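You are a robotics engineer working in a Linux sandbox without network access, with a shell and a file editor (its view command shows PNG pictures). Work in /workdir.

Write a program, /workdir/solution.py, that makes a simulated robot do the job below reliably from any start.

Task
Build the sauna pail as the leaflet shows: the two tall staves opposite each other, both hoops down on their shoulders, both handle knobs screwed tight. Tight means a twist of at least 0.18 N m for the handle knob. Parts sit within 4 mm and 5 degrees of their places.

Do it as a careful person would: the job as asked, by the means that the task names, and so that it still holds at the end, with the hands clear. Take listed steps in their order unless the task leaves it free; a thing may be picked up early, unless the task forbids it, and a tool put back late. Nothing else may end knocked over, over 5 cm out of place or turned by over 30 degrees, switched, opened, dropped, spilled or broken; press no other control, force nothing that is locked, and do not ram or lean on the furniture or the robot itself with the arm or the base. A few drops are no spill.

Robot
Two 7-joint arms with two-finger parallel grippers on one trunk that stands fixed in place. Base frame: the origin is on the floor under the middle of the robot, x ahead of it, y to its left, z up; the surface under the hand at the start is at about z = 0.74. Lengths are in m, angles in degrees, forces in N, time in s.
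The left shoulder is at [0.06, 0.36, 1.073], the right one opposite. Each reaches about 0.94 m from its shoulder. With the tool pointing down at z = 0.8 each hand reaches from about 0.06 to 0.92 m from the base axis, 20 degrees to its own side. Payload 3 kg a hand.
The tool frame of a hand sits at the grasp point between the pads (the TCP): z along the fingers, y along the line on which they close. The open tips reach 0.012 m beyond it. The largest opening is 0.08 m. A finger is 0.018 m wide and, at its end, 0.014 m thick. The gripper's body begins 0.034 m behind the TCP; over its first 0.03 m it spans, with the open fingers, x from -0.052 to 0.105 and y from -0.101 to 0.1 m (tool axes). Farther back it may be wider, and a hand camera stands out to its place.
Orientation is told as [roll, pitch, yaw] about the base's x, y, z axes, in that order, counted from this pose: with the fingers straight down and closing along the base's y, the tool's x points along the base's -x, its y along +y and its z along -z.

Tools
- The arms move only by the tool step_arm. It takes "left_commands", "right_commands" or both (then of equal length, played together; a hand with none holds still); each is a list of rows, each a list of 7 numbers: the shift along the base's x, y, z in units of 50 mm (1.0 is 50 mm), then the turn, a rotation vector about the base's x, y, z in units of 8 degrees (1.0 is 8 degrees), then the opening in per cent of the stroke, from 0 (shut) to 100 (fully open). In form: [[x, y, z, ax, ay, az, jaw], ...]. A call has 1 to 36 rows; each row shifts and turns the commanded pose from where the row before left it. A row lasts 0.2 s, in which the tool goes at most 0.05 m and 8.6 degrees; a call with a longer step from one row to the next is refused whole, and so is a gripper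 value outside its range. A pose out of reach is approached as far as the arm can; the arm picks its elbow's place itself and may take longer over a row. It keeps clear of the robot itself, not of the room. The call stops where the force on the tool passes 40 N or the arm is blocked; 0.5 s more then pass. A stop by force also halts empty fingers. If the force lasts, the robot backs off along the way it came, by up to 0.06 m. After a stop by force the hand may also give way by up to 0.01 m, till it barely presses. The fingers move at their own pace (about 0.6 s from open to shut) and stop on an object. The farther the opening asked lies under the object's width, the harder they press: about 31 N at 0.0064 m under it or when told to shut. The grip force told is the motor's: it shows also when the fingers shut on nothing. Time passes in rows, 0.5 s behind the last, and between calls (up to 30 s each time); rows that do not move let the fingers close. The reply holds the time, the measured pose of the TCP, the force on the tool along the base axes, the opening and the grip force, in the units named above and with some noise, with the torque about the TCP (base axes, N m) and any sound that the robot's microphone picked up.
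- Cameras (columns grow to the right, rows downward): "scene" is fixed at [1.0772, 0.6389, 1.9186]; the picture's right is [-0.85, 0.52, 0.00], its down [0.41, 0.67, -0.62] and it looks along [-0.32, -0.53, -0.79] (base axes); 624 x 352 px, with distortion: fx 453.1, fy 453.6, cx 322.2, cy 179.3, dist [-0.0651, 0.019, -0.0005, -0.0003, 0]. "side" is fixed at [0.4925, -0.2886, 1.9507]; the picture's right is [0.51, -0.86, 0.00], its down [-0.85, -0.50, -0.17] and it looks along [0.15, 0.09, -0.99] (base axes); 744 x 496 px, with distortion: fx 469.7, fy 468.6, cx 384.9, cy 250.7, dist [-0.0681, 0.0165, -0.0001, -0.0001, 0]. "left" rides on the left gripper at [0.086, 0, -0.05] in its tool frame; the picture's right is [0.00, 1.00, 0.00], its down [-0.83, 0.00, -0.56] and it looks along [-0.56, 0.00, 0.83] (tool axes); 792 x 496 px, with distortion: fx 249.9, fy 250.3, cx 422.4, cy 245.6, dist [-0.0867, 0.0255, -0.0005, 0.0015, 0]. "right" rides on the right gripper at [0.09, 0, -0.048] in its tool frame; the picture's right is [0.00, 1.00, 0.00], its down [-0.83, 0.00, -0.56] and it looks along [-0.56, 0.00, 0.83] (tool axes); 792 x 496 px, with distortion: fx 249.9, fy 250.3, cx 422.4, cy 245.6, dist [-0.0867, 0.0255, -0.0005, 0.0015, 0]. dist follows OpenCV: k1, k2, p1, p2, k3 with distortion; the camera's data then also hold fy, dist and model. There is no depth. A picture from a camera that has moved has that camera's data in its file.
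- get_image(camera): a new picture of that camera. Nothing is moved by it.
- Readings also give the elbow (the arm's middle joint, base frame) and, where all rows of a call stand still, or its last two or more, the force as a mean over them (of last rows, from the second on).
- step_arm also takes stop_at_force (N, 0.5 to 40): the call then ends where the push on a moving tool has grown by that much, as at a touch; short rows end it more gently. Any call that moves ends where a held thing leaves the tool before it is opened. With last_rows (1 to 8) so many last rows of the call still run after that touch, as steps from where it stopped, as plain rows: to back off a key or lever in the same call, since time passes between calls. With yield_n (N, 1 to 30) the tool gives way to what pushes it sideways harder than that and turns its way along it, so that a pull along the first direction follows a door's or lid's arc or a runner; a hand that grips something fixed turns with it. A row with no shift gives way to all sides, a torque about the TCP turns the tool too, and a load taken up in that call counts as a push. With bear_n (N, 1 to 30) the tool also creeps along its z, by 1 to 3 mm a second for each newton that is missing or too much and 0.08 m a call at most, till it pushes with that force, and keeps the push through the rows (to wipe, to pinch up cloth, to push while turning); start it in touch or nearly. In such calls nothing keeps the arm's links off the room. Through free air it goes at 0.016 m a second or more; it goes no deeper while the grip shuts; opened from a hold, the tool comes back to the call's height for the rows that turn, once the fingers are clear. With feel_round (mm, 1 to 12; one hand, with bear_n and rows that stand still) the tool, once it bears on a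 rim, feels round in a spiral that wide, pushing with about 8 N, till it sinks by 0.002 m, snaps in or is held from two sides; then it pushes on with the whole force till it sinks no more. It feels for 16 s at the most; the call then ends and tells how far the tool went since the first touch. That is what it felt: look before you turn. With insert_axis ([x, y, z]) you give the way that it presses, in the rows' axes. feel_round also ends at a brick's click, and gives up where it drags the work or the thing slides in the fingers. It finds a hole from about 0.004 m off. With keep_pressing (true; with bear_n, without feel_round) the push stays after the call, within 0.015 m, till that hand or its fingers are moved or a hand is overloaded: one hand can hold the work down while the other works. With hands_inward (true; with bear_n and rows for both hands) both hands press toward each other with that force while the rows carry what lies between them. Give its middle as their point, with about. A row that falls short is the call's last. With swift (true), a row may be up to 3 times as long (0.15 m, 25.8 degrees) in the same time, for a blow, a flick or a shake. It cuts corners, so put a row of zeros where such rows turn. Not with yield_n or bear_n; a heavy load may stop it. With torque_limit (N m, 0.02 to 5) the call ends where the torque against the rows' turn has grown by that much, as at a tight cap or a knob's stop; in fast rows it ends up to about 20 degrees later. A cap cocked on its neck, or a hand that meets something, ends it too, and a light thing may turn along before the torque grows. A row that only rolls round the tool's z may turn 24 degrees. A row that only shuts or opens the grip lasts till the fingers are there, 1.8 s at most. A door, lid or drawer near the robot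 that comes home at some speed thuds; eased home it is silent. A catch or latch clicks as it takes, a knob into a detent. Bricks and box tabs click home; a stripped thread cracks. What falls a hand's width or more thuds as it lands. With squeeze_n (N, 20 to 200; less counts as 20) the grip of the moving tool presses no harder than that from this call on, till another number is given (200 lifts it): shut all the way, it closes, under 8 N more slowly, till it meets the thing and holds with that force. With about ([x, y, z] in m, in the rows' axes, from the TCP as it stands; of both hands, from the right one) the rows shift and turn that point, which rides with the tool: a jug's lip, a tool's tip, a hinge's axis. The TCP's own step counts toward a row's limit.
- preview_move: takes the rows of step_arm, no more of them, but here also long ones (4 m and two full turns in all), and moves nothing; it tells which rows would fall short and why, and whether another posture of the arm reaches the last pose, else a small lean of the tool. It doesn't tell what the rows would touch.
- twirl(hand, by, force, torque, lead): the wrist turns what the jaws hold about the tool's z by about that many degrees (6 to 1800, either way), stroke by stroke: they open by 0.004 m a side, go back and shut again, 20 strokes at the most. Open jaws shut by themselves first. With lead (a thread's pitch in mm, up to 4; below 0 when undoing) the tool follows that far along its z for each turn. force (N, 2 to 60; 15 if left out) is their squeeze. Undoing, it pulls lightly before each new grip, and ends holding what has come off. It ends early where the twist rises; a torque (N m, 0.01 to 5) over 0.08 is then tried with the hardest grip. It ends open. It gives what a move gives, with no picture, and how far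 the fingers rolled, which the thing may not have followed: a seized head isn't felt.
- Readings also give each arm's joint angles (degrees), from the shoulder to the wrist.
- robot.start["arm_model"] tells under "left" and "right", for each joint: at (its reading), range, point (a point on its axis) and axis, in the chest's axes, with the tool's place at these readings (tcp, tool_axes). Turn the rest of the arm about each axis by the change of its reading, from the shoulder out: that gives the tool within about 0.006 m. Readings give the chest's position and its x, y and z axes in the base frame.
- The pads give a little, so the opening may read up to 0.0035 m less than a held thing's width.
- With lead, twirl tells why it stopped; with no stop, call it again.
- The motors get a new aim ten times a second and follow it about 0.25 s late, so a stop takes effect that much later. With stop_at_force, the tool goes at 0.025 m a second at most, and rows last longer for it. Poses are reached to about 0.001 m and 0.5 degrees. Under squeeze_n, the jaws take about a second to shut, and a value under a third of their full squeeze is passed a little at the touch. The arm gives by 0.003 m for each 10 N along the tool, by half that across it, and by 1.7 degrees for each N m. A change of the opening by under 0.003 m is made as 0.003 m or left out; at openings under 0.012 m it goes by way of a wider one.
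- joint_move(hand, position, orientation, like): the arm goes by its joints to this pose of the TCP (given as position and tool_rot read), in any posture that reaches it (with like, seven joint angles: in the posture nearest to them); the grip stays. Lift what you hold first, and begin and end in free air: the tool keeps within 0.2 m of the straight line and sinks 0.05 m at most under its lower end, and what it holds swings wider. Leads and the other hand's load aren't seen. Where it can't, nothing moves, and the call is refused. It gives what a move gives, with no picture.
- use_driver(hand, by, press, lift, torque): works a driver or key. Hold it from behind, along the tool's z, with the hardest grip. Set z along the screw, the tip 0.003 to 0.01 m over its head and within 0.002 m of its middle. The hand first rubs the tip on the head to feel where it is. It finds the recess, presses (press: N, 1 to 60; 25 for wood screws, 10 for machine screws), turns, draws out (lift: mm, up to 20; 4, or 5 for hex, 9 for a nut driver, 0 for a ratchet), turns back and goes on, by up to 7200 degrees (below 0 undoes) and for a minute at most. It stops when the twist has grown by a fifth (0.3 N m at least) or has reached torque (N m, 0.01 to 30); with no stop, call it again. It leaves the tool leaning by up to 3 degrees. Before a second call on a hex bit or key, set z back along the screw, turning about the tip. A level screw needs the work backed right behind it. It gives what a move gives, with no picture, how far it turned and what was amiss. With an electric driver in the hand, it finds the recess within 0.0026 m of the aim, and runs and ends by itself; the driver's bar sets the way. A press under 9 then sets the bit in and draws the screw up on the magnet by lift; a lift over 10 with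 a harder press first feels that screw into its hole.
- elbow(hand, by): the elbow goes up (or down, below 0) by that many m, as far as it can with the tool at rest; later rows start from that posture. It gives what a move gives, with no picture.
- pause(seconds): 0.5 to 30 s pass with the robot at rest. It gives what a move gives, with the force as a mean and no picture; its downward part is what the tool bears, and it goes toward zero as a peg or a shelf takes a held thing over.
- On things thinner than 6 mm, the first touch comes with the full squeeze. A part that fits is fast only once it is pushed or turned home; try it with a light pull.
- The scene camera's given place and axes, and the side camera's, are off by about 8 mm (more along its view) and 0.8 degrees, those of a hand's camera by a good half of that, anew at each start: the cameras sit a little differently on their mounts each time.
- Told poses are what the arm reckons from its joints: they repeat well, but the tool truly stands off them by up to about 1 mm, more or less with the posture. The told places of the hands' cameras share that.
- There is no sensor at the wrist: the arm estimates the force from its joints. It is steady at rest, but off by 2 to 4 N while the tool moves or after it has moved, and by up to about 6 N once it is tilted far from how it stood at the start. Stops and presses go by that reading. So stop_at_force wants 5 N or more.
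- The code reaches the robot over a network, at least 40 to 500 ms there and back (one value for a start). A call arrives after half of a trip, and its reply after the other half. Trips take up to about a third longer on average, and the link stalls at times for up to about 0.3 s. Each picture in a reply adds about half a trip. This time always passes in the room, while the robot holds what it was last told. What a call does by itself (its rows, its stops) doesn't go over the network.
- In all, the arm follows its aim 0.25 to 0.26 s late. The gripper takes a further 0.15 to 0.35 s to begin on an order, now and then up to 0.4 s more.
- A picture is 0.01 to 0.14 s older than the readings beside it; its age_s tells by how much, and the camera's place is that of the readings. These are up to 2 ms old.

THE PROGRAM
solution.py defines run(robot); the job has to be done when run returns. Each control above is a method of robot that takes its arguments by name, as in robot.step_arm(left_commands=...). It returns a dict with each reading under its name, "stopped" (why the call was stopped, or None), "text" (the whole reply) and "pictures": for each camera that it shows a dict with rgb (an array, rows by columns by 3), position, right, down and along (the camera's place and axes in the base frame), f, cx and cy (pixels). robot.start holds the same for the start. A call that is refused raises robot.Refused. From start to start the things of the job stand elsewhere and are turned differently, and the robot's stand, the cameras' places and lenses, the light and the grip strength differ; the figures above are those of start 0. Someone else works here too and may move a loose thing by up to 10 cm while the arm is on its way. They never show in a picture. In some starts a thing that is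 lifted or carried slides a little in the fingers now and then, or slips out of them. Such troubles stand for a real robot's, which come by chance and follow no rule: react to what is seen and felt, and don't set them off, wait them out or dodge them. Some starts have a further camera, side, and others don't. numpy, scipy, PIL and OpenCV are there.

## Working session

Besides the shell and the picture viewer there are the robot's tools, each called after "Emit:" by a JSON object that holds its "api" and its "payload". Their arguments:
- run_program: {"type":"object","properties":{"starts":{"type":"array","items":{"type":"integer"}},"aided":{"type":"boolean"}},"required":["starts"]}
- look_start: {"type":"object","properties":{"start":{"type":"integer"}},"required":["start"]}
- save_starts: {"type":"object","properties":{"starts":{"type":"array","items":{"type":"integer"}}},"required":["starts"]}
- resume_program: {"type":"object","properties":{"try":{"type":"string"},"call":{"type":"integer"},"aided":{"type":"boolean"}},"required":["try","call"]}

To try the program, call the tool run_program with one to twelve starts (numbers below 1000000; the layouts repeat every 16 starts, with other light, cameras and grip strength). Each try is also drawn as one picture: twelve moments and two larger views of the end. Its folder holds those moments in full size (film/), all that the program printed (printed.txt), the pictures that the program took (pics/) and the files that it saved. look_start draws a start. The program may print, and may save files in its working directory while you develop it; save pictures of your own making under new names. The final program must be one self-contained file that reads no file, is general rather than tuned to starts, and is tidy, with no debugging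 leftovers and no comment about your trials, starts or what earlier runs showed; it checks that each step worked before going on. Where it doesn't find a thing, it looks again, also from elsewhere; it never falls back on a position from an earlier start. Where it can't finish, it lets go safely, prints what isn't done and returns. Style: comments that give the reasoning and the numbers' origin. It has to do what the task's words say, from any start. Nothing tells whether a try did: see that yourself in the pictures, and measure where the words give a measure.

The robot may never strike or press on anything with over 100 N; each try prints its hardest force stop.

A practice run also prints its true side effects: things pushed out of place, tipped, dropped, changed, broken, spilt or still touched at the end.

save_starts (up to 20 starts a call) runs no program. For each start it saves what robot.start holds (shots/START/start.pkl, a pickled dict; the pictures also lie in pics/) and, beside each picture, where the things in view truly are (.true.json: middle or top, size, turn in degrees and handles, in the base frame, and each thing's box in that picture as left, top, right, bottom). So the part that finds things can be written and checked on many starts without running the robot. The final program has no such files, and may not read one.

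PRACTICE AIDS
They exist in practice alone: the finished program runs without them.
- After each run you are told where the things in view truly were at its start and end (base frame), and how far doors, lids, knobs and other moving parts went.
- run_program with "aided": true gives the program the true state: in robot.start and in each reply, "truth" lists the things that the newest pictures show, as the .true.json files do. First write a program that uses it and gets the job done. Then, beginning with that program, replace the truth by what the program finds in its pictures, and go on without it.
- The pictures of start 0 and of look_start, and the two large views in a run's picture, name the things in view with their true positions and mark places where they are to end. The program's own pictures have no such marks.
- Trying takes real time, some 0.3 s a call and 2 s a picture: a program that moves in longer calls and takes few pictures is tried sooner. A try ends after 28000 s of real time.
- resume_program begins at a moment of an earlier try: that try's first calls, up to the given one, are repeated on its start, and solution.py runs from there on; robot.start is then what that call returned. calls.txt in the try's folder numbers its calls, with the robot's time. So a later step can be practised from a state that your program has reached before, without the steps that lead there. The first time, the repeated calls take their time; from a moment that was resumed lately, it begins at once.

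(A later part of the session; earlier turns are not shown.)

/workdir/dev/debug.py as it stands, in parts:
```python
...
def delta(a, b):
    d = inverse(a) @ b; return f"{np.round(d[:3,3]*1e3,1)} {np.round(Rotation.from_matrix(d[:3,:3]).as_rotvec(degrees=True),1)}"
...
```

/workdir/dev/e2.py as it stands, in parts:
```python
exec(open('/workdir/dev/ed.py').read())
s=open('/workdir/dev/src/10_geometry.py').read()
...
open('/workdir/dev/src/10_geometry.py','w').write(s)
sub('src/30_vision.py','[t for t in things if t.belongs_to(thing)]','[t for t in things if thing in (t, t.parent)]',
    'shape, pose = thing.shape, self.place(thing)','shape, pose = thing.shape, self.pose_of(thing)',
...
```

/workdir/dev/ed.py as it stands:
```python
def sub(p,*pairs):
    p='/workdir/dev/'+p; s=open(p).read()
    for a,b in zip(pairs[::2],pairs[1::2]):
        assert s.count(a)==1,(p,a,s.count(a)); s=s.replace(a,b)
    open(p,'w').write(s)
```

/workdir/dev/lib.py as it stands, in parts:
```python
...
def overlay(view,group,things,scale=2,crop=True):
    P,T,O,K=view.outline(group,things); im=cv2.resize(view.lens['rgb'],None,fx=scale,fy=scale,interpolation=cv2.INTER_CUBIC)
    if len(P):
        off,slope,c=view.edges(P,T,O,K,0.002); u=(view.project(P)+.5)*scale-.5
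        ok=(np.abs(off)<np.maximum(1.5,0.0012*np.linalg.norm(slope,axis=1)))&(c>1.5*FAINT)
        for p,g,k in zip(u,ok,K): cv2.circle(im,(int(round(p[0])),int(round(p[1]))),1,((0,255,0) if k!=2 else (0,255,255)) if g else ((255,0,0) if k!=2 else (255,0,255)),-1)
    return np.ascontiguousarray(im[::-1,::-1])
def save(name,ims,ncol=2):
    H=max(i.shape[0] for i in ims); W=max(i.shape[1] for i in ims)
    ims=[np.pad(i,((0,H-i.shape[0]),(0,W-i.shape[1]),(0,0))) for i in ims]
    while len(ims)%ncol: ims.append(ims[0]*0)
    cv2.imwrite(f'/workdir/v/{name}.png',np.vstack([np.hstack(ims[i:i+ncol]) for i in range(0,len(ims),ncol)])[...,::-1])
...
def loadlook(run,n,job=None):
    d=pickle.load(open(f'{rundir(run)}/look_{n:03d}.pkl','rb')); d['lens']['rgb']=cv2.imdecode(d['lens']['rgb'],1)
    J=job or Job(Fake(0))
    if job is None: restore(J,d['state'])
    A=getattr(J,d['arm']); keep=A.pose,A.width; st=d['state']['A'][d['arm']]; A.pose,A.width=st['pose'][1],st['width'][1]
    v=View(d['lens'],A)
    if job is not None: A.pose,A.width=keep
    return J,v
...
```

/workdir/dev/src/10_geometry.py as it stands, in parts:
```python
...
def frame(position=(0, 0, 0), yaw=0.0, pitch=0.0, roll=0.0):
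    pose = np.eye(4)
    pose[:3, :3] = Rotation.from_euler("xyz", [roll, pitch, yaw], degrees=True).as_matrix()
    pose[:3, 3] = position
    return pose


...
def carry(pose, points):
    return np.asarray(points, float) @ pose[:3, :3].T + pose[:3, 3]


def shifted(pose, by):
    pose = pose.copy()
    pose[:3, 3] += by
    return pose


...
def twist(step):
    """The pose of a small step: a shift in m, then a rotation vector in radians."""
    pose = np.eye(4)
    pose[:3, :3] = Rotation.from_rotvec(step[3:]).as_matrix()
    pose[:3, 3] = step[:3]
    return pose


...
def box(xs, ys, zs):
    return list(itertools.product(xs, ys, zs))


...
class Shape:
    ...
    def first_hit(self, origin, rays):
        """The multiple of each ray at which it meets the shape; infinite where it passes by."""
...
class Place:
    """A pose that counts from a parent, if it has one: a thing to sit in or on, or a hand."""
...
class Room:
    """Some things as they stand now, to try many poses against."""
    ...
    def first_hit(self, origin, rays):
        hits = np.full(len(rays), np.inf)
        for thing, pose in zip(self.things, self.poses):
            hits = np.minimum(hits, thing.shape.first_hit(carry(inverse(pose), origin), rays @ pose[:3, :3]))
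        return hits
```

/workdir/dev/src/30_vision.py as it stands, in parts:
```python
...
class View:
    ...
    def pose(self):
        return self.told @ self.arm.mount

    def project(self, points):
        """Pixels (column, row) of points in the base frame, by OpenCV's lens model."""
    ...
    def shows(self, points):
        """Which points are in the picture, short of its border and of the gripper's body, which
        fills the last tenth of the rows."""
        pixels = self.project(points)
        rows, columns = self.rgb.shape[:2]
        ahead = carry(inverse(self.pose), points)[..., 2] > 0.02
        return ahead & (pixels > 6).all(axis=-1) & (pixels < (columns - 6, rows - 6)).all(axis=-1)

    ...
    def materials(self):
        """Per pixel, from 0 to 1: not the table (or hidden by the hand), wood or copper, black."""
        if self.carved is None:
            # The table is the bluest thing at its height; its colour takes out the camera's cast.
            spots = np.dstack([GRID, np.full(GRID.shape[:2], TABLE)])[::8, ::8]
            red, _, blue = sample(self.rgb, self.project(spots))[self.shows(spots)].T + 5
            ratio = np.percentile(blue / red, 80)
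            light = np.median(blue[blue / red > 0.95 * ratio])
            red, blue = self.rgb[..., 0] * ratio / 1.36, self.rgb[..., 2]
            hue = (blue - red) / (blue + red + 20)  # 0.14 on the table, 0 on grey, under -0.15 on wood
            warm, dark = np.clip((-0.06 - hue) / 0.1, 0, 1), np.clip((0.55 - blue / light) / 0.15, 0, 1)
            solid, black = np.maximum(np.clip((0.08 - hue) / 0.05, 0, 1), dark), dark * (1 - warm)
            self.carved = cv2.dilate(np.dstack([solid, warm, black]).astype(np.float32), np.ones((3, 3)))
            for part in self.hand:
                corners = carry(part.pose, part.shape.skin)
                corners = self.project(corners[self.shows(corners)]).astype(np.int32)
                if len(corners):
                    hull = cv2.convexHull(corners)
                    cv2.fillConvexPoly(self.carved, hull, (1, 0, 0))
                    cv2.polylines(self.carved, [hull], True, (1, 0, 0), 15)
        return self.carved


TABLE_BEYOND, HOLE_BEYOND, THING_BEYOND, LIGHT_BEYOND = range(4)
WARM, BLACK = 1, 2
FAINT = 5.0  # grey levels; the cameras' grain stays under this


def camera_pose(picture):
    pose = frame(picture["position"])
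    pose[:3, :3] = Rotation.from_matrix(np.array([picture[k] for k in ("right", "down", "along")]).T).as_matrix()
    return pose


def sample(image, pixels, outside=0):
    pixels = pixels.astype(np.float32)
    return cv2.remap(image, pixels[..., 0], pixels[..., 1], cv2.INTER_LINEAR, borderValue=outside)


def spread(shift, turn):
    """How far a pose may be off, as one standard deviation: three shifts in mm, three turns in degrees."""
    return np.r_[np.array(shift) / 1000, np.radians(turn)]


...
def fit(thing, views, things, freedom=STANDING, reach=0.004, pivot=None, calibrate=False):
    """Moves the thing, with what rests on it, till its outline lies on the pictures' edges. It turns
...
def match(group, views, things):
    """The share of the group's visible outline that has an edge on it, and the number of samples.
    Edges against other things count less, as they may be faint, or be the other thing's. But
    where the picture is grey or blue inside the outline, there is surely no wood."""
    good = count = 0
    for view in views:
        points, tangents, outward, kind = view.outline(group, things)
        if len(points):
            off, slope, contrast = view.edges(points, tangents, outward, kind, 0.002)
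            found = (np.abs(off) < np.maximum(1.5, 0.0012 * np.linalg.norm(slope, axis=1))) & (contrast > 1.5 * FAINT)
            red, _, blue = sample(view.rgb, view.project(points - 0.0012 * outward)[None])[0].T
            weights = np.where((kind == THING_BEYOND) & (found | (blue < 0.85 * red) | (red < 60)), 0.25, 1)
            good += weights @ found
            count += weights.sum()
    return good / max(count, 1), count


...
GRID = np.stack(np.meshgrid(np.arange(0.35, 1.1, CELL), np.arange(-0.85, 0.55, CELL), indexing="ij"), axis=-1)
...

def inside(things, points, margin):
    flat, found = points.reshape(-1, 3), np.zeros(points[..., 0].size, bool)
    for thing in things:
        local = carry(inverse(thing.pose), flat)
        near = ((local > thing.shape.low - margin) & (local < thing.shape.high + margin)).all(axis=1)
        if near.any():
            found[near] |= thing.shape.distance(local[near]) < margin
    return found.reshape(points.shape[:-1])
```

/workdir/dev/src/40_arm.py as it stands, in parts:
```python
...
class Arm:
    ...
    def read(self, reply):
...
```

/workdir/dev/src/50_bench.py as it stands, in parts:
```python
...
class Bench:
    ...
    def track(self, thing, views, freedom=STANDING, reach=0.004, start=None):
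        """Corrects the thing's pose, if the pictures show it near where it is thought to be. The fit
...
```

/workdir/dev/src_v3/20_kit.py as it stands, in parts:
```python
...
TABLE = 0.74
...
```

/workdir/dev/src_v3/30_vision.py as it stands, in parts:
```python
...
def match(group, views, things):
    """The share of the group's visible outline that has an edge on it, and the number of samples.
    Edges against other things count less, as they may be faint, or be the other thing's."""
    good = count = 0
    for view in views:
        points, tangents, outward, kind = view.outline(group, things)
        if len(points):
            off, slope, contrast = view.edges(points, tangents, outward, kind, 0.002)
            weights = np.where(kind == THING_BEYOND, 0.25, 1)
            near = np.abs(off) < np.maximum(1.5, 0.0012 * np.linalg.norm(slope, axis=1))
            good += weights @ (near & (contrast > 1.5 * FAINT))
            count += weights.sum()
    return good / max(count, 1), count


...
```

View /workdir/v/a.png

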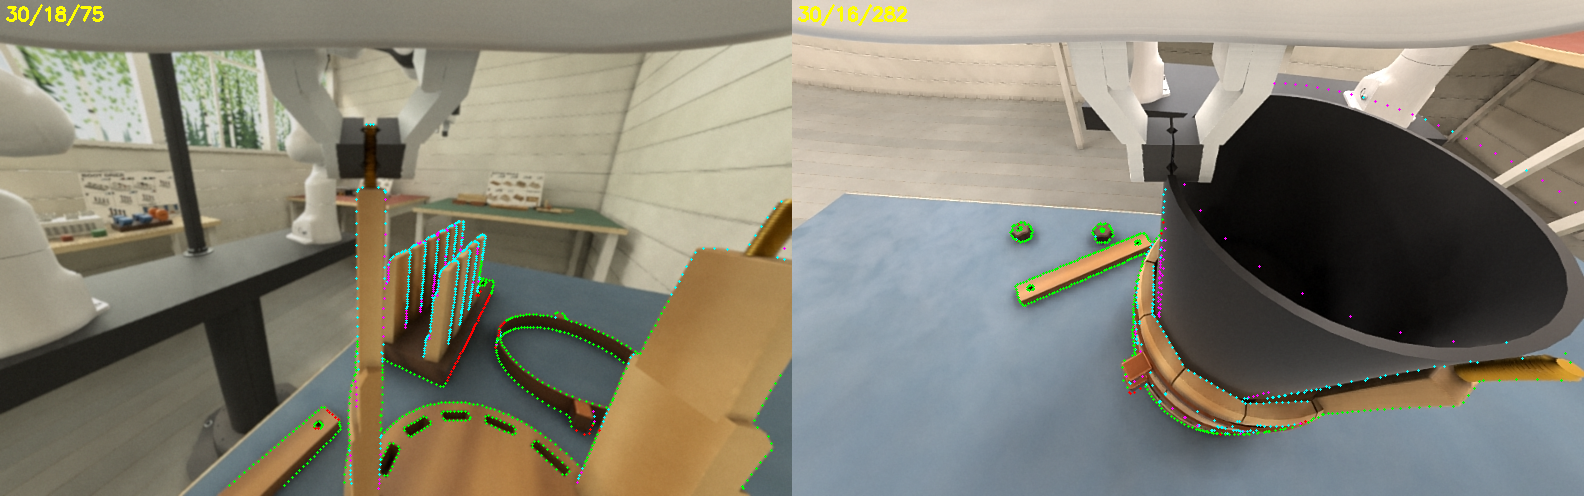

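```bash
cd /workdir && python - <<'E'
exec(open('dev/ed.py').read())
sub('src/30_vision.py',
'''            red, _, blue = sample(view.rgb, view.project(points - 0.0012 * outward)[None])[0].T
            weights = np.where((kind == THING_BEYOND) & (found | (blue < 0.85 * red) | (red < 60)), 0.25, 1)
''','''            weights = np.where(kind == THING_BEYOND, 0.25, 1)
''',
'''or be the other thing's. But
    where the picture is grey or blue inside the outline, there is surely no wood."""''','''or be the other thing's."""''',
'''            for part in self.hand:
                corners = carry(part.pose, part.shape.skin)
                corners = self.project(corners[self.shows(corners)]).astype(np.int32)
                if len(corners):
                    hull = cv2.convexHull(corners)
                    cv2.fillConvexPoly(self.carved, hull, (1, 0, 0))
                    cv2.polylines(self.carved, [hull], True, (1, 0, 0), 15)
        return self.carved
''','''            for part in self.hand:
                corners = carry(part.pose, part.shape.skin)
                self.paint(self.carved, corners[self.shows(corners)], (1, 0, 0), 7)
        return self.carved

    def paint(self, image, corners, colour, margin):
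        """Fills the convex outline of the corners, and so many pixels round it."""
        if self.shows(corners).any():
            hull = cv2.convexHull(self.project(corners).astype(np.int32))
            cv2.fillConvexPoly(image, hull, colour)
            cv2.polylines(image, [hull], True, colour, 2 * margin + 1)

    def surprise(self, things, material):
        """Per pixel: 1 where that material shows beside all these things, -2 where the table shows."""
        like = self.materials()[..., material].copy()
        for thing in things:
            for solid in thing.shape.solids:
                self.paint(like, carry(thing.pose, solid), 0, 2)
        return cv2.GaussianBlur(like - 2 * (1 - self.materials()[..., 0]), (0, 0), 1)

    def wood_in(self, stave, things):
        """Of the rays that would meet the stave and nothing else, how many find wood, and how many don't.
        Wood has at most 0.6 of its red in blue, the walls and the hand 0.9 or more."""
        eye, rays = self.pose[:3, 3], RAYS @ self.pose[:3, :3].T
        rays = rays[np.isfinite(Room([stave]).first_hit(eye, rays)) & self.shows(eye + rays)]
        rays = rays[np.isinf(Room([t for t in things if t is not stave] + self.hand).first_hit(eye, rays))]
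        pixels = self.project(eye + rays).round().astype(int)
        red, _, blue = self.rgb[pixels[:, 1], pixels[:, 0]].T
        return np.bincount(blue > 0.75 * red, minlength=2)
''',
'''FAINT = 5.0  # grey levels; the cameras' grain stays under this
''','''FAINT = 5.0  # grey levels; the cameras' grain stays under this
RAYS = np.array(box(np.arange(-0.5, 0.5, 0.012), np.arange(-1, 0.85, 0.012), [1]))  # 3 px apart, up the picture's middle
''',
'''def inside(things, points, margin):''','''def fallen_candidates(thing, views, material, others, top, count=12):
    """The likeliest poses of a thing that may lie or lean anyhow: where it accounts for most of what
    the others don't. Random poses are tried, and the best 60 are shaken ever more finely."""
    surprises = [view.surprise(others, material) for view in views]
    random = np.random.default_rng(0)
    middle = thing.shape.skin.mean(axis=0)
    body = random.choice(thing.shape.skin, 80) - middle

    def score(points):
        total = sum(sample(surprise, view.project(points)) for view, surprise in zip(views, surprises))
        return np.where((points[..., 2] < TABLE - 0.002) | inside(others, points, -0.002), -len(views), total)

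    def rate(turns, places):
        return score(body @ turns.transpose(0, 2, 1) + places[:, None]).mean(axis=1)

    cells = GRID[::4, ::4][top[::4, ::4] > 0]
    spots = np.array([np.c_[cells, np.full(len(cells), TABLE + z)] for z in np.arange(0.005, 0.25, 0.01)])
    spots = spots.reshape(-1, 3)[np.argsort(-score(spots).ravel())[:200]]
    turns = Rotation.from_quat(random.normal(size=(12000, 4))).as_matrix()
    places = random.choice(spots, len(turns)) - (turns @ random.choice(body, len(turns))[..., None])[..., 0]
    best = np.argsort(-rate(turns, places))[:60]
    for size in np.geomspace(1, 0.08, 30):
        shake = size * random.normal(size=(60 * 30, 6)) * random.random((60 * 30, 1))
        shake[::30] = 0
        turns = np.repeat(turns[best], 30, axis=0) @ Rotation.from_rotvec(shake[:, 3:] * 0.02 / (2 * body.std(axis=0)[[2, 2, 1]])).as_matrix()
        places = np.repeat(places[best], 30, axis=0) + 0.02 * shake[:, :3]
        rates = rate(turns, places)
        best = 30 * np.arange(60) + rates.reshape(60, 30).argmax(axis=1)
    best = sorted(best, key=lambda k: -rates[k])[:count]
    print('rates', np.round(rates[best], 2))
    return [shifted(twist(np.r_[-turns[k] @ middle, Rotation.from_matrix(turns[k]).as_rotvec()]), places[k]) for k in best if rates[k] > 0]


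def inside(things, points, margin):''')
sub('src/30_vision.py','''        turns = np.repeat(turns[best], 30, axis=0) @ Rotation.from_rotvec(shake[:, 3:] * 0.02 / (2 * body.std(axis=0)[[2, 2, 1]])).as_matrix()
        places = np.repeat(places[best], 30, axis=0) + 0.02 * shake[:, :3]
''','''        turns = np.repeat(turns[best], 30, axis=0) @ Rotation.from_rotvec(shake[:, 3:] / radii).as_matrix()
        places = np.repeat(places[best], 30, axis=0) + shake[:, :3]
''','''np.geomspace(1, 0.08, 30)''','''np.geomspace(0.02, 0.0015, 30)''',
'''    body = random.choice(thing.shape.skin, 80) - middle
''','''    body = random.choice(thing.shape.skin, 80) - middle
    radii = np.sqrt(body.var(axis=0).sum() - body.var(axis=0))  # of gyration, about its three axes
''')
E
cat > dev/t13.py <<'E'
# fallen search on logged looks: t13.py run/start n,n,...
import sys; exec(open('/workdir/dev/lib.py').read())
def say(*a): pass
r,s=map(int,sys.argv[1].split('/')); ns=list(map(int,sys.argv[2].split(',')))
J,_=loadlook((r,s),ns[-1]); V=[loadlook((r,s),n,J)[1] for n in ns]; th=J.right.lost or J.left.lost
others=[t for t in J.things if t is not th]; J.things=others; J.track(J.rack,V,reach=0.008); J.things=others+[th]
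t=time.time(); C=fallen_candidates(th,V,WARM,others,J.top); print('t',time.time()-t); out=[]
for p in C:
    th.place=Place(p); fit(th,V,J.things,spread((5,5,5),(10,10,20)),0.006,p@frame((0,0,0.06))); sh,c=match([th],V,J.things); out.append((sh,th.pose))
    print(f'{sh:.2f} n={c:.0f}',np.round(th.position*1e3),np.round(th.pose[:3,2],2),np.round(th.pose[:3,0],2),delta(p,th.pose))
print('t',time.time()-t); th.pose=max(out,key=lambda o:o[0])[1]
save('a',[overlay(v,[th],J.things,1.0) for v in V[:4]],2)
E
python dev/t13.py 30/21 114,116; python dev/t13.py 30/28 57,59
```

```text
rates [1.67 1.67 1.67 1.67 1.67 1.66 1.66 1.66 1.65 1.65 1.65 1.63]
t 5.999227046966553
0.34 n=147 [632. -97. 741.] [ 0.29 -0.3   0.91] [-0.13 -0.95 -0.28] [ 13.2 -11.   -6.6] [-5.4 -8.5 -7. ]
0.32 n=149 [638. -98. 754.] [ 0.27 -0.31  0.91] [ 0.06 -0.94 -0.34] [ 6.3 -5.2  5.7] [-2.  -6.6  3.6]
0.34 n=136 [637. -98. 754.] [ 0.29 -0.35  0.89] [-0.08 -0.94 -0.34] [ 8.4 -7.8  2.4] [-3.6 -6.4 -2.5]
0.34 n=141 [637. -96. 738.] [ 0.22 -0.34  0.92] [-0.14 -0.94 -0.31] [13.8 -9.1 -8.5] [-3.6 -7.3 -6.2]
0.34 n=146 [635. -98. 753.] [ 0.3  -0.31  0.9 ] [ 0.06 -0.94 -0.35] [ 6.8 -4.1  5.5] [-0.9 -6.   1.3]
0.33 n=153 [637. -98. 753.] [ 0.28 -0.32  0.9 ] [ 0.02 -0.94 -0.34] [ 9.7 -4.3  8. ] [-0.4 -7.9  2.5]
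0.31 n=146 [641. -98. 754.] [ 0.21 -0.32  0.92] [-0.   -0.94 -0.33] [ 7.3 -7.1  9.8] [-1.6 -6.5 -0.1]
0.37 n=159 [622. -97. 751.] [ 0.58 -0.31  0.75] [-0.01 -0.93 -0.37] [ 3.5 -1.4  0.5] [  3.7   0.5 -12.3]
0.34 n=161 [622. -95. 750.] [ 0.58 -0.32  0.75] [-0.06 -0.93 -0.35] [ 2.5 -1.3 -1. ] [  1.2   0.  -14.7]
0.44 n=160 [621. -89. 757.] [ 0.65 -0.3   0.69] [ 0.39 -0.66 -0.65] [-6.  -1.6  2.3] [-0.6  2.5 17.1]
0.41 n=157 [623. -99. 755.] [ 0.63 -0.28  0.72] [-0.   -0.93 -0.36] [ 4.  -4.1  3.6] [ 1.3 -0.  -9.2]
0.39 n=161 [622. -96. 750.] [ 0.58 -0.32  0.75] [-0.05 -0.93 -0.36] [ 2.2 -0.9 -1. ] [  0.2  -0.5 -11.4]
t 7.66850471496582
rates [0.98 0.97 0.96 0.95 0.94 0.94 0.93 0.93 0.93 0.92 0.92 0.92]
t 6.74976372718811
0.28 n=48 [554. 467. 755.] [-0.12 -0.68  0.72] [-0.61 -0.52 -0.59] [-0.   5.  -1.6] [-0.   0.2 -2.4]
0.18 n=44 [548. 479. 759.] [-0.09 -0.72  0.68] [-0.5  -0.56 -0.66] [-3.7  3.1 -0.2] [1.1 1.1 3.5]
0.23 n=58 [531. 473. 758.] [-0.01 -0.71  0.7 ] [0.77 0.44 0.46] [ 0.4  1.3 -3.9] [ -0.2  -0.8 -10.8]
0.35 n=57 [547. 453. 758.] [-0.07 -0.63  0.77] [0.65 0.56 0.52] [-1.2 -7.2  0.2] [-2.3  1.3 -3.3]
0.64 n=40 [1011. -500.  764.] [-0.69  0.67  0.29] [-0.73 -0.64 -0.26] [-0.4 -5.3  0.3] [ -1.7   0.3 -16.2]
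0.72 n=42 [1013. -498.  772.] [-0.7   0.67  0.26] [-0.71 -0.66 -0.23] [-3.5  2.5  0.2] [  0.2   1.4 -14.2]
0.64 n=43 [ 984. -467.  780.] [-0.68  0.66  0.31] [-0.72 -0.67 -0.17] [-1.5 -5.8 -0.1] [ -2.3   0.9 -12.7]
0.76 n=44 [ 987. -467.  786.] [-0.7   0.66  0.27] [-0.71 -0.69 -0.17] [-3.7  0.7  0.2] [  0.4   1.8 -11.9]
0.70 n=40 [ 986. -466.  787.] [-0.7   0.66  0.28] [-0.72 -0.66 -0.21] [-2.8  0.2 -0.6] [ -0.1   1.1 -15.8]
0.62 n=39 [ 888. -366.  841.] [ 0.48 -0.73 -0.48] [ 0.76  0.62 -0.18] [ 2.  -1.6 -1.4] [ 0.5 -1.6  6.3]
0.73 n=45 [ 889. -367.  841.] [ 0.47 -0.72 -0.51] [ 0.78  0.61 -0.13] [ 1.  -1.2 -1.2] [ 2.3 -0.9  8.3]
0.69 n=45 [ 880. -356.  841.] [ 0.5  -0.74 -0.44] [ 0.69  0.65 -0.3 ] [ 3.1 -6.5 -0.4] [-1.7 -1.7 -1.7]
t 8.082924842834473
```

```bash
cd /workdir && wc -l dev/src/*.py && cat dev/src/10_geometry.py dev/src/20_kit.py
```

```text
  250 dev/src/10_geometry.py
   89 dev/src/20_kit.py
  326 dev/src/30_vision.py
  173 dev/src/40_arm.py
  335 dev/src/50_bench.py
  539 dev/src/60_job.py
   12 dev/src/90_run.py
 1724 total
import itertools
from collections import namedtuple
from contextlib import suppress

import cv2
import numpy as np
from scipy.spatial import ConvexHull
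from scipy.spatial.transform import Rotation

# ------------------------------------------------------------------ frames
# Poses are 4 x 4 matrices in the base frame, lengths in m, angles in degrees.

TOLERANCE, TURN_TOLERANCE = 0.004, 5.0  # the task's
UP = np.array([0.0, 0.0, 1.0])
FINGERS_DOWN = np.diag([-1.0, 1.0, -1.0, 1.0])  # the tool's axes at zero roll, pitch and yaw


def frame(position=(0, 0, 0), yaw=0.0, pitch=0.0, roll=0.0):
    pose = np.eye(4)
    pose[:3, :3] = Rotation.from_euler("xyz", [roll, pitch, yaw], degrees=True).as_matrix()
    pose[:3, 3] = position
    return pose


def tool(position, yaw=0.0, lean=0.0, roll=0.0):
    """A tool pose. It leans about the closing line; below 0 the camera's side is the low one."""
    return frame(position, yaw, lean, roll) @ FINGERS_DOWN


def tool_angles(pose):
    """Yaw, lean and roll, as tool() takes them."""
    return Rotation.from_matrix((pose @ FINGERS_DOWN)[:3, :3]).as_euler("xyz", degrees=True)[::-1]


def upright(pose):
    """The tool pose with the same closing line that leans least."""
    across = pose[:3, 1]
    down = unit(across * across[2] - UP)
    pose = pose.copy()
    pose[:3, :3] = np.array([np.cross(across, down), across, down]).T
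    return pose


def backed(pose, by):
    """The tool pose as nearly straight above as the fingers can slide off what is between them."""
    return shifted(pose, -by * upright(pose)[:3, 2])


def inverse(pose):
    back = np.eye(4)
    back[:3, :3] = pose[:3, :3].T
    back[:3, 3] = -pose[:3, :3].T @ pose[:3, 3]
    return back


def carry(pose, points):
    return np.asarray(points, float) @ pose[:3, :3].T + pose[:3, 3]


def shifted(pose, by):
    pose = pose.copy()
    pose[:3, 3] += by
    return pose


def placed(pose, position):
    return shifted(pose, position - pose[:3, 3])


def twist(step):
    """The pose of a small step: a shift in m, then a rotation vector in radians."""
    pose = np.eye(4)
    pose[:3, :3] = Rotation.from_rotvec(step[3:]).as_matrix()
    pose[:3, 3] = step[:3]
    return pose


def unit(vectors):
    return vectors / (np.linalg.norm(vectors, axis=-1, keepdims=True) + 1e-12)


def heading(angle):
    return np.array([np.cos(np.radians(angle)), np.sin(np.radians(angle)), 0.0])


def bearing(vector):
    return np.degrees(np.arctan2(vector[1], vector[0]))


def wrap(angle, period=360.0):
    return (angle + period / 2) % period - period / 2


def yaw_of(pose):
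    return bearing(pose[:3, 0])


def tilt_of(pose):
    return np.degrees(np.arccos(np.clip(pose[2, 2], -1, 1)))


def apart(a, b):
    """Distance and angle between two poses."""
    turn = Rotation.from_matrix(a[:3, :3] @ b[:3, :3].T).magnitude()
    return np.linalg.norm(a[:3, 3] - b[:3, 3]), np.degrees(turn)


# ------------------------------------------------------------------ solids
# One model of each thing serves both to find it in pictures and to keep clear of it.

def prism(outline, low, high):
    return [(x, y, z) for x, y in outline for z in (low, high)]


def box(xs, ys, zs):
    return list(itertools.product(xs, ys, zs))


def circle(radius, count=48, x=0.0, y=0.0):
    return [(x + radius * c, y + radius * s) for c, s, _ in map(heading, np.arange(count) * 360 / count)]


class Shape:
    """A union of convex solids, each given by its corners. Holes are (anticlockwise outline,
    height) on a face that looks up; only their rims are modelled."""

    def __init__(self, solids, holes=(), spacing=0.004):
        self.solids = [np.array(corners, float) for corners in solids]
        planes, edges = [], []
        for corners in self.solids:
            hull = ConvexHull(corners)
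            _, first = np.unique(np.round(hull.equations, 5) + 0.0, axis=0, return_index=True)
            planes.append(hull.equations[first])
            for face, others in enumerate(hull.neighbors):
                for k, other in enumerate(others):
                    sides = hull.equations[[face, other], :3]
                    if face < other and sides[0] @ sides[1] < 0.9999:
                        edges.append((*corners[np.delete(hull.simplices[face], k)], *sides, False))
        for outline, z in holes:
            rim = np.c_[outline, np.full(len(outline), z)]
            for a, b in zip(rim, np.roll(rim, -1, axis=0)):
                edges.append((a, b, UP, unit(np.cross(UP, b - a)), True))
        samples = []
        for a, b, one, two, hole in edges:
            count = max(1, round(np.linalg.norm(b - a) / spacing))
            samples += [np.r_[a + (b - a) * (k + 0.5) / count, unit(b - a), one, two, hole]
                        for k in range(count)]
        samples = np.array(samples)
        self.points, self.tangents, self.one, self.two = (samples[:, k:k + 3] for k in (0, 3, 6, 9))
        self.hole = samples[:, 12] > 0
        self.planes = np.vstack(planes).astype(np.float32)
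        self.starts = np.cumsum([0] + [len(p) for p in planes[:-1]])
        self.corners = np.vstack(self.solids)
        self.low, self.high = self.corners.min(axis=0), self.corners.max(axis=0)
        self.box = np.array(box(*zip(self.low, self.high)))
        dense = np.vstack([self.corners, self.points])
        self.skin = dense[np.unique(np.round(dense / 0.004), axis=0, return_index=True)[1]]

    def distance(self, points):
        """How far each point lies outside; a lower bound, and exact in front of a face."""
        beyond = points.astype(np.float32) @ self.planes[:, :3].T + self.planes[:, 3]
        return np.maximum.reduceat(beyond, self.starts, axis=1).min(axis=1)

    def nearest(self, points, within):
        points = points[((points > self.low - within) & (points < self.high + within)).all(axis=1)]
        return min(within, float(self.distance(points).min())) if len(points) else within

    def first_hit(self, origin, rays):
        """The multiple of each ray at which it meets the shape; infinite where it passes by."""
        hits = np.full(len(rays), np.inf)
        ends = (np.array([self.low, self.high]) - origin)[:, None] / np.where(rays == 0, 1e-9, rays)
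        near = ends.min(axis=0).max(axis=1) <= ends.max(axis=0).min(axis=1)
        rate = (rays[near] @ self.planes[:, :3].T).astype(np.float32)
        rate[rate == 0] = 1e-9
        at = -(self.planes[:, :3] @ origin + self.planes[:, 3]).astype(np.float32) / rate
        enter = np.maximum.reduceat(np.where(rate < 0, at, -np.inf), self.starts, axis=1)
        leave = np.minimum.reduceat(np.where(rate > 0, at, np.inf), self.starts, axis=1)
        hits[near] = np.where((enter < leave) & (enter > 0), enter, np.inf).min(axis=1)
        return hits


class Place:
    """A pose that counts from a parent, if it has one: a thing to sit in or on, or a hand."""

    def __init__(self, local, parent=None):
        self.local, self.parent = local, parent

    @property
    def pose(self):
        return self.local if self.parent is None else self.parent.pose @ self.local

    @pose.setter
    def pose(self, pose):
        local = pose.copy() if self.parent is None else inverse(self.parent.pose) @ pose
        local[:3, :3] = Rotation.from_matrix(local[:3, :3]).as_matrix()  # or rounding errors would build up
        self.local = local

    @property
    def position(self):
        return self.pose[:3, 3]


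class Thing(Place):
    def __init__(self, name, shape, local, parent=None):
        super().__init__(local, parent)
        self.name, self.shape = name, shape

    @property
    def place(self):
        return Place(self.local, self.parent)

    @place.setter
    def place(self, place):
        self.local, self.parent = place.local, place.parent

    def excess(self, seat):
        """How far its highest-standing corner is over where it would be on the seat."""
        return (carry(self.pose, self.shape.corners) - carry(seat.pose, self.shape.corners))[:, 2].max()

    def rests_on(self, seat):
        shift, turn = apart(self.pose, seat.pose)
        return max(shift, self.excess(seat)) < TOLERANCE and turn < TURN_TOLERANCE


class Room:
    """Some things as they stand now, to try many poses against."""

    def __init__(self, things):
        self.things = list(things)
        self.poses = [thing.pose for thing in self.things]
        boxes = np.array([carry(p, t.shape.box) for t, p in zip(self.things, self.poses)]).reshape(-1, 8, 3)
        self.low, self.high = boxes.min(axis=1), boxes.max(axis=1)

    def gaps(self, bodies, within=0.03):
        """For each thing, the free space to the nearest of the (shape, pose) pairs, up to `within`."""
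        gaps = np.full(len(self.things), within)
        for shape, pose in bodies:
            corners = carry(pose, shape.corners)
            near = (self.low - within < corners.max(axis=0)) & (self.high + within > corners.min(axis=0))
            for k in np.flatnonzero(near.all(axis=1)):
                other, between = self.things[k].shape, inverse(self.poses[k]) @ pose
                gaps[k] = min(gaps[k], other.nearest(carry(between, shape.skin), within),
                              shape.nearest(carry(inverse(between), other.skin), within))
        return gaps

    def first_hit(self, origin, rays):
        hits = np.full(len(rays), np.inf)
        for thing, pose in zip(self.things, self.poses):
            hits = np.minimum(hits, thing.shape.first_hit(carry(inverse(pose), origin), rays @ pose[:3, :3]))
        return hits


# ------------------------------------------------------------------ the kit
# The parts' own dimensions, measured on close pictures of them; good to about 0.5 mm.

TABLE = 0.74
TABLE_TOP = np.array([(0.52, -0.85), (1.1, 0.45)])  # its near right and far left corner
BOTTOM_HEIGHT = 0.028
SLOT_RADIUS = 0.0795  # of the twelve slots, and so of the tenons, studs and the bar's holes
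TENON = 0.020
SHOULDERS, STAVE_HEIGHT, NECK_HEIGHT, STUD_HEIGHT = (0.0305, 0.0905), 0.125, 0.195, 0.218  # above the tenon
RACK_HEIGHT, RACK_ROWS, RACK_PITCH = 0.027, 0.066, 0.053
LINER_RADIUS, LINER_HEIGHT = 0.071, 0.139
BAR_HEIGHT, KNOB_HEIGHT = 0.014, 0.020


def on_table(pose):
    return frame((*pose[:2, 3], TABLE), yaw_of(pose))


def stave_shape(tall):
    """The origin is where the tenon meets the body; x points out of the pail."""

    def section(radius, z):
        # A twelfth of the ring, less 0.6 mm a side, flat on the inside.
        half = 15 - np.degrees(0.0006 / radius)
        arc = [radius * heading(a) + [-SLOT_RADIUS, 0, z] for a in np.linspace(-half, half, 5)]
        return arc + box([-0.0054], (-0.0194, 0.0194), [z])

    def step(radius, low, high, chamfer):
        return section(radius, low) + section(radius, high - 1.8 * chamfer) + section(radius - chamfer, high)

    tenon = box((-0.0046, 0.0046), (-0.0127, 0.0127), (0.001, 0.0034 - TENON)) + box((-0.003, 0.003), (-0.011, 0.011), [-TENON])
    body = [step(0.0945, 0, SHOULDERS[0], 0.001), step(0.0902, 0.028, SHOULDERS[1], 0.001), step(0.0862, 0.088, STAVE_HEIGHT, 0.0032)]
    return Shape([tenon] + body + NECK.solids * tall)


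def tube(radius, wall, height, count):
    outer, inner = circle(radius, count), circle(radius - wall, count)
    return [prism([outer[k - 1], outer[k], inner[k - 1], inner[k]], 0, height) for k in range(count)]


def hoop_shape(radius, height):
    """The two ears lie along x."""
    ears = [box((s * (radius - 0.001), s * (radius + 0.018)), (-0.0068, 0.0068), (0, height)) for s in (-1, 1)]
    return Shape(tube(radius, 0.002, height, 48) + ears, spacing=0.006)


def knob_shape():
    """Three pairs of lobes, one of them along x, on a brass collar."""
    solids = [prism(circle(0.009, 16), 0, 0.0065)]
    for axis in (0, 60, 120):
        solids.append([0.009 * heading(axis + end) + radius * heading(axis + end + a) + z * UP
                       for end in (0, 180) for a in range(-75, 76, 30)
                       for radius, z in ((0.0062, 0.0062), (0.0062, 0.0181), (0.0043, KNOB_HEIGHT))])
    return Shape(solids, [(circle(0.0034, 16), KNOB_HEIGHT)])


SLOTS = [frame(SLOT_RADIUS * heading(30 * k) + BOTTOM_HEIGHT * UP, 30 * k) for k in range(12)]
RACK_SLOTS = [frame((row * RACK_ROWS, (k - 2.5) * RACK_PITCH, RACK_HEIGHT)) for row in (0.5, -0.5) for k in range(6)]
SLOT_OUTLINE = [(0.0049, -0.0134, 0), (0.0049, 0.0134, 0), (-0.0049, 0.0134, 0), (-0.0049, -0.0134, 0)]

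NECK = Shape([box((-0.0054, 0.0046), (-0.0166, 0.0166), [0.119]) + box((-0.0054, 0.0046), (-0.0126, 0.0126), [NECK_HEIGHT]),
              prism(circle(0.003, 10), NECK_HEIGHT - 0.001, STUD_HEIGHT - 0.001) + prism(circle(0.0022, 10), NECK_HEIGHT, STUD_HEIGHT)])
SHORT, TALL = stave_shape(False), stave_shape(True)
BOTTOM = Shape([prism(circle(0.095, 72), 0, BOTTOM_HEIGHT)],
               [(carry(slot, SLOT_OUTLINE)[:, :2], BOTTOM_HEIGHT) for slot in SLOTS])
RACK = Shape([box((-0.0513, 0.0513), (-0.1588, 0.1588), (0, RACK_HEIGHT))],
             [(carry(slot, SLOT_OUTLINE)[:, :2], RACK_HEIGHT) for slot in RACK_SLOTS], spacing=0.006)
WIDE_HOOP, NARROW_HOOP = hoop_shape(0.093, 0.024), hoop_shape(0.089, 0.014)
LINER = Shape(tube(LINER_RADIUS, 0.003, LINER_HEIGHT, 36) + [prism(circle(0.069, 12), 0, 0.003)], spacing=0.008)
BAR = Shape([box((-0.097, 0.097), (-0.013, 0.013), (0, BAR_HEIGHT))],
            [(circle(0.0041, 16, x), BAR_HEIGHT) for x in (-SLOT_RADIUS, SLOT_RADIUS)])
KNOB = knob_shape()

# The hand in its tool frame, after the robot's description and the hands' pictures of each other.
HAND = Shape([box((-0.020, 0.020), (-0.102, 0.102), [-0.035]) + box((-0.032, 0.032), (-0.102, 0.102), (-0.085, -0.1)),
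              box((-0.053, -0.02), (-0.018, 0.018), (-0.047, -0.085)),  # plug
              box([0.025], (-0.008, 0.008), (-0.08, -0.1)) + box([0.085], (-0.008, 0.008), (-0.062, -0.082)),  # stalk
              [(x, y, z) for x, z in ((0.074, -0.062), (0.096, -0.044), (0.112, -0.066), (0.09, -0.085))
               for y in (-0.013, 0.013)],  # camera
              prism(circle(0.045, 12), -0.1, -0.155),  # flange
              prism(circle(0.03, 8, -0.048, -0.048) + circle(0.04, 8), -0.108, -0.14)], spacing=0.006)
# One finger, with its pad's face at y = 0.
FINGER = Shape([box((-0.009, 0.009), (0, 0.009), [0.0115]) + box((-0.009, 0.009), (0, 0.014), (0.004, -0.011)),
                box((-0.009, 0.009), (0.007, 0.015), [-0.002]) + box((-0.0105, 0.0105), (0.002, 0.028), [-0.036])])
# Round the wrist's centre: x points to the flange, or to the elbow; y is the axis of joint 6.
WRIST = Shape([box((-0.05, 0.135), (-0.055, 0.055), (-0.056, 0.082))], spacing=0.02)
FOREARM = Shape([box((-0.055, 0.38), (-0.06, 0.13), (-0.055, 0.055))], spacing=0.02)
```

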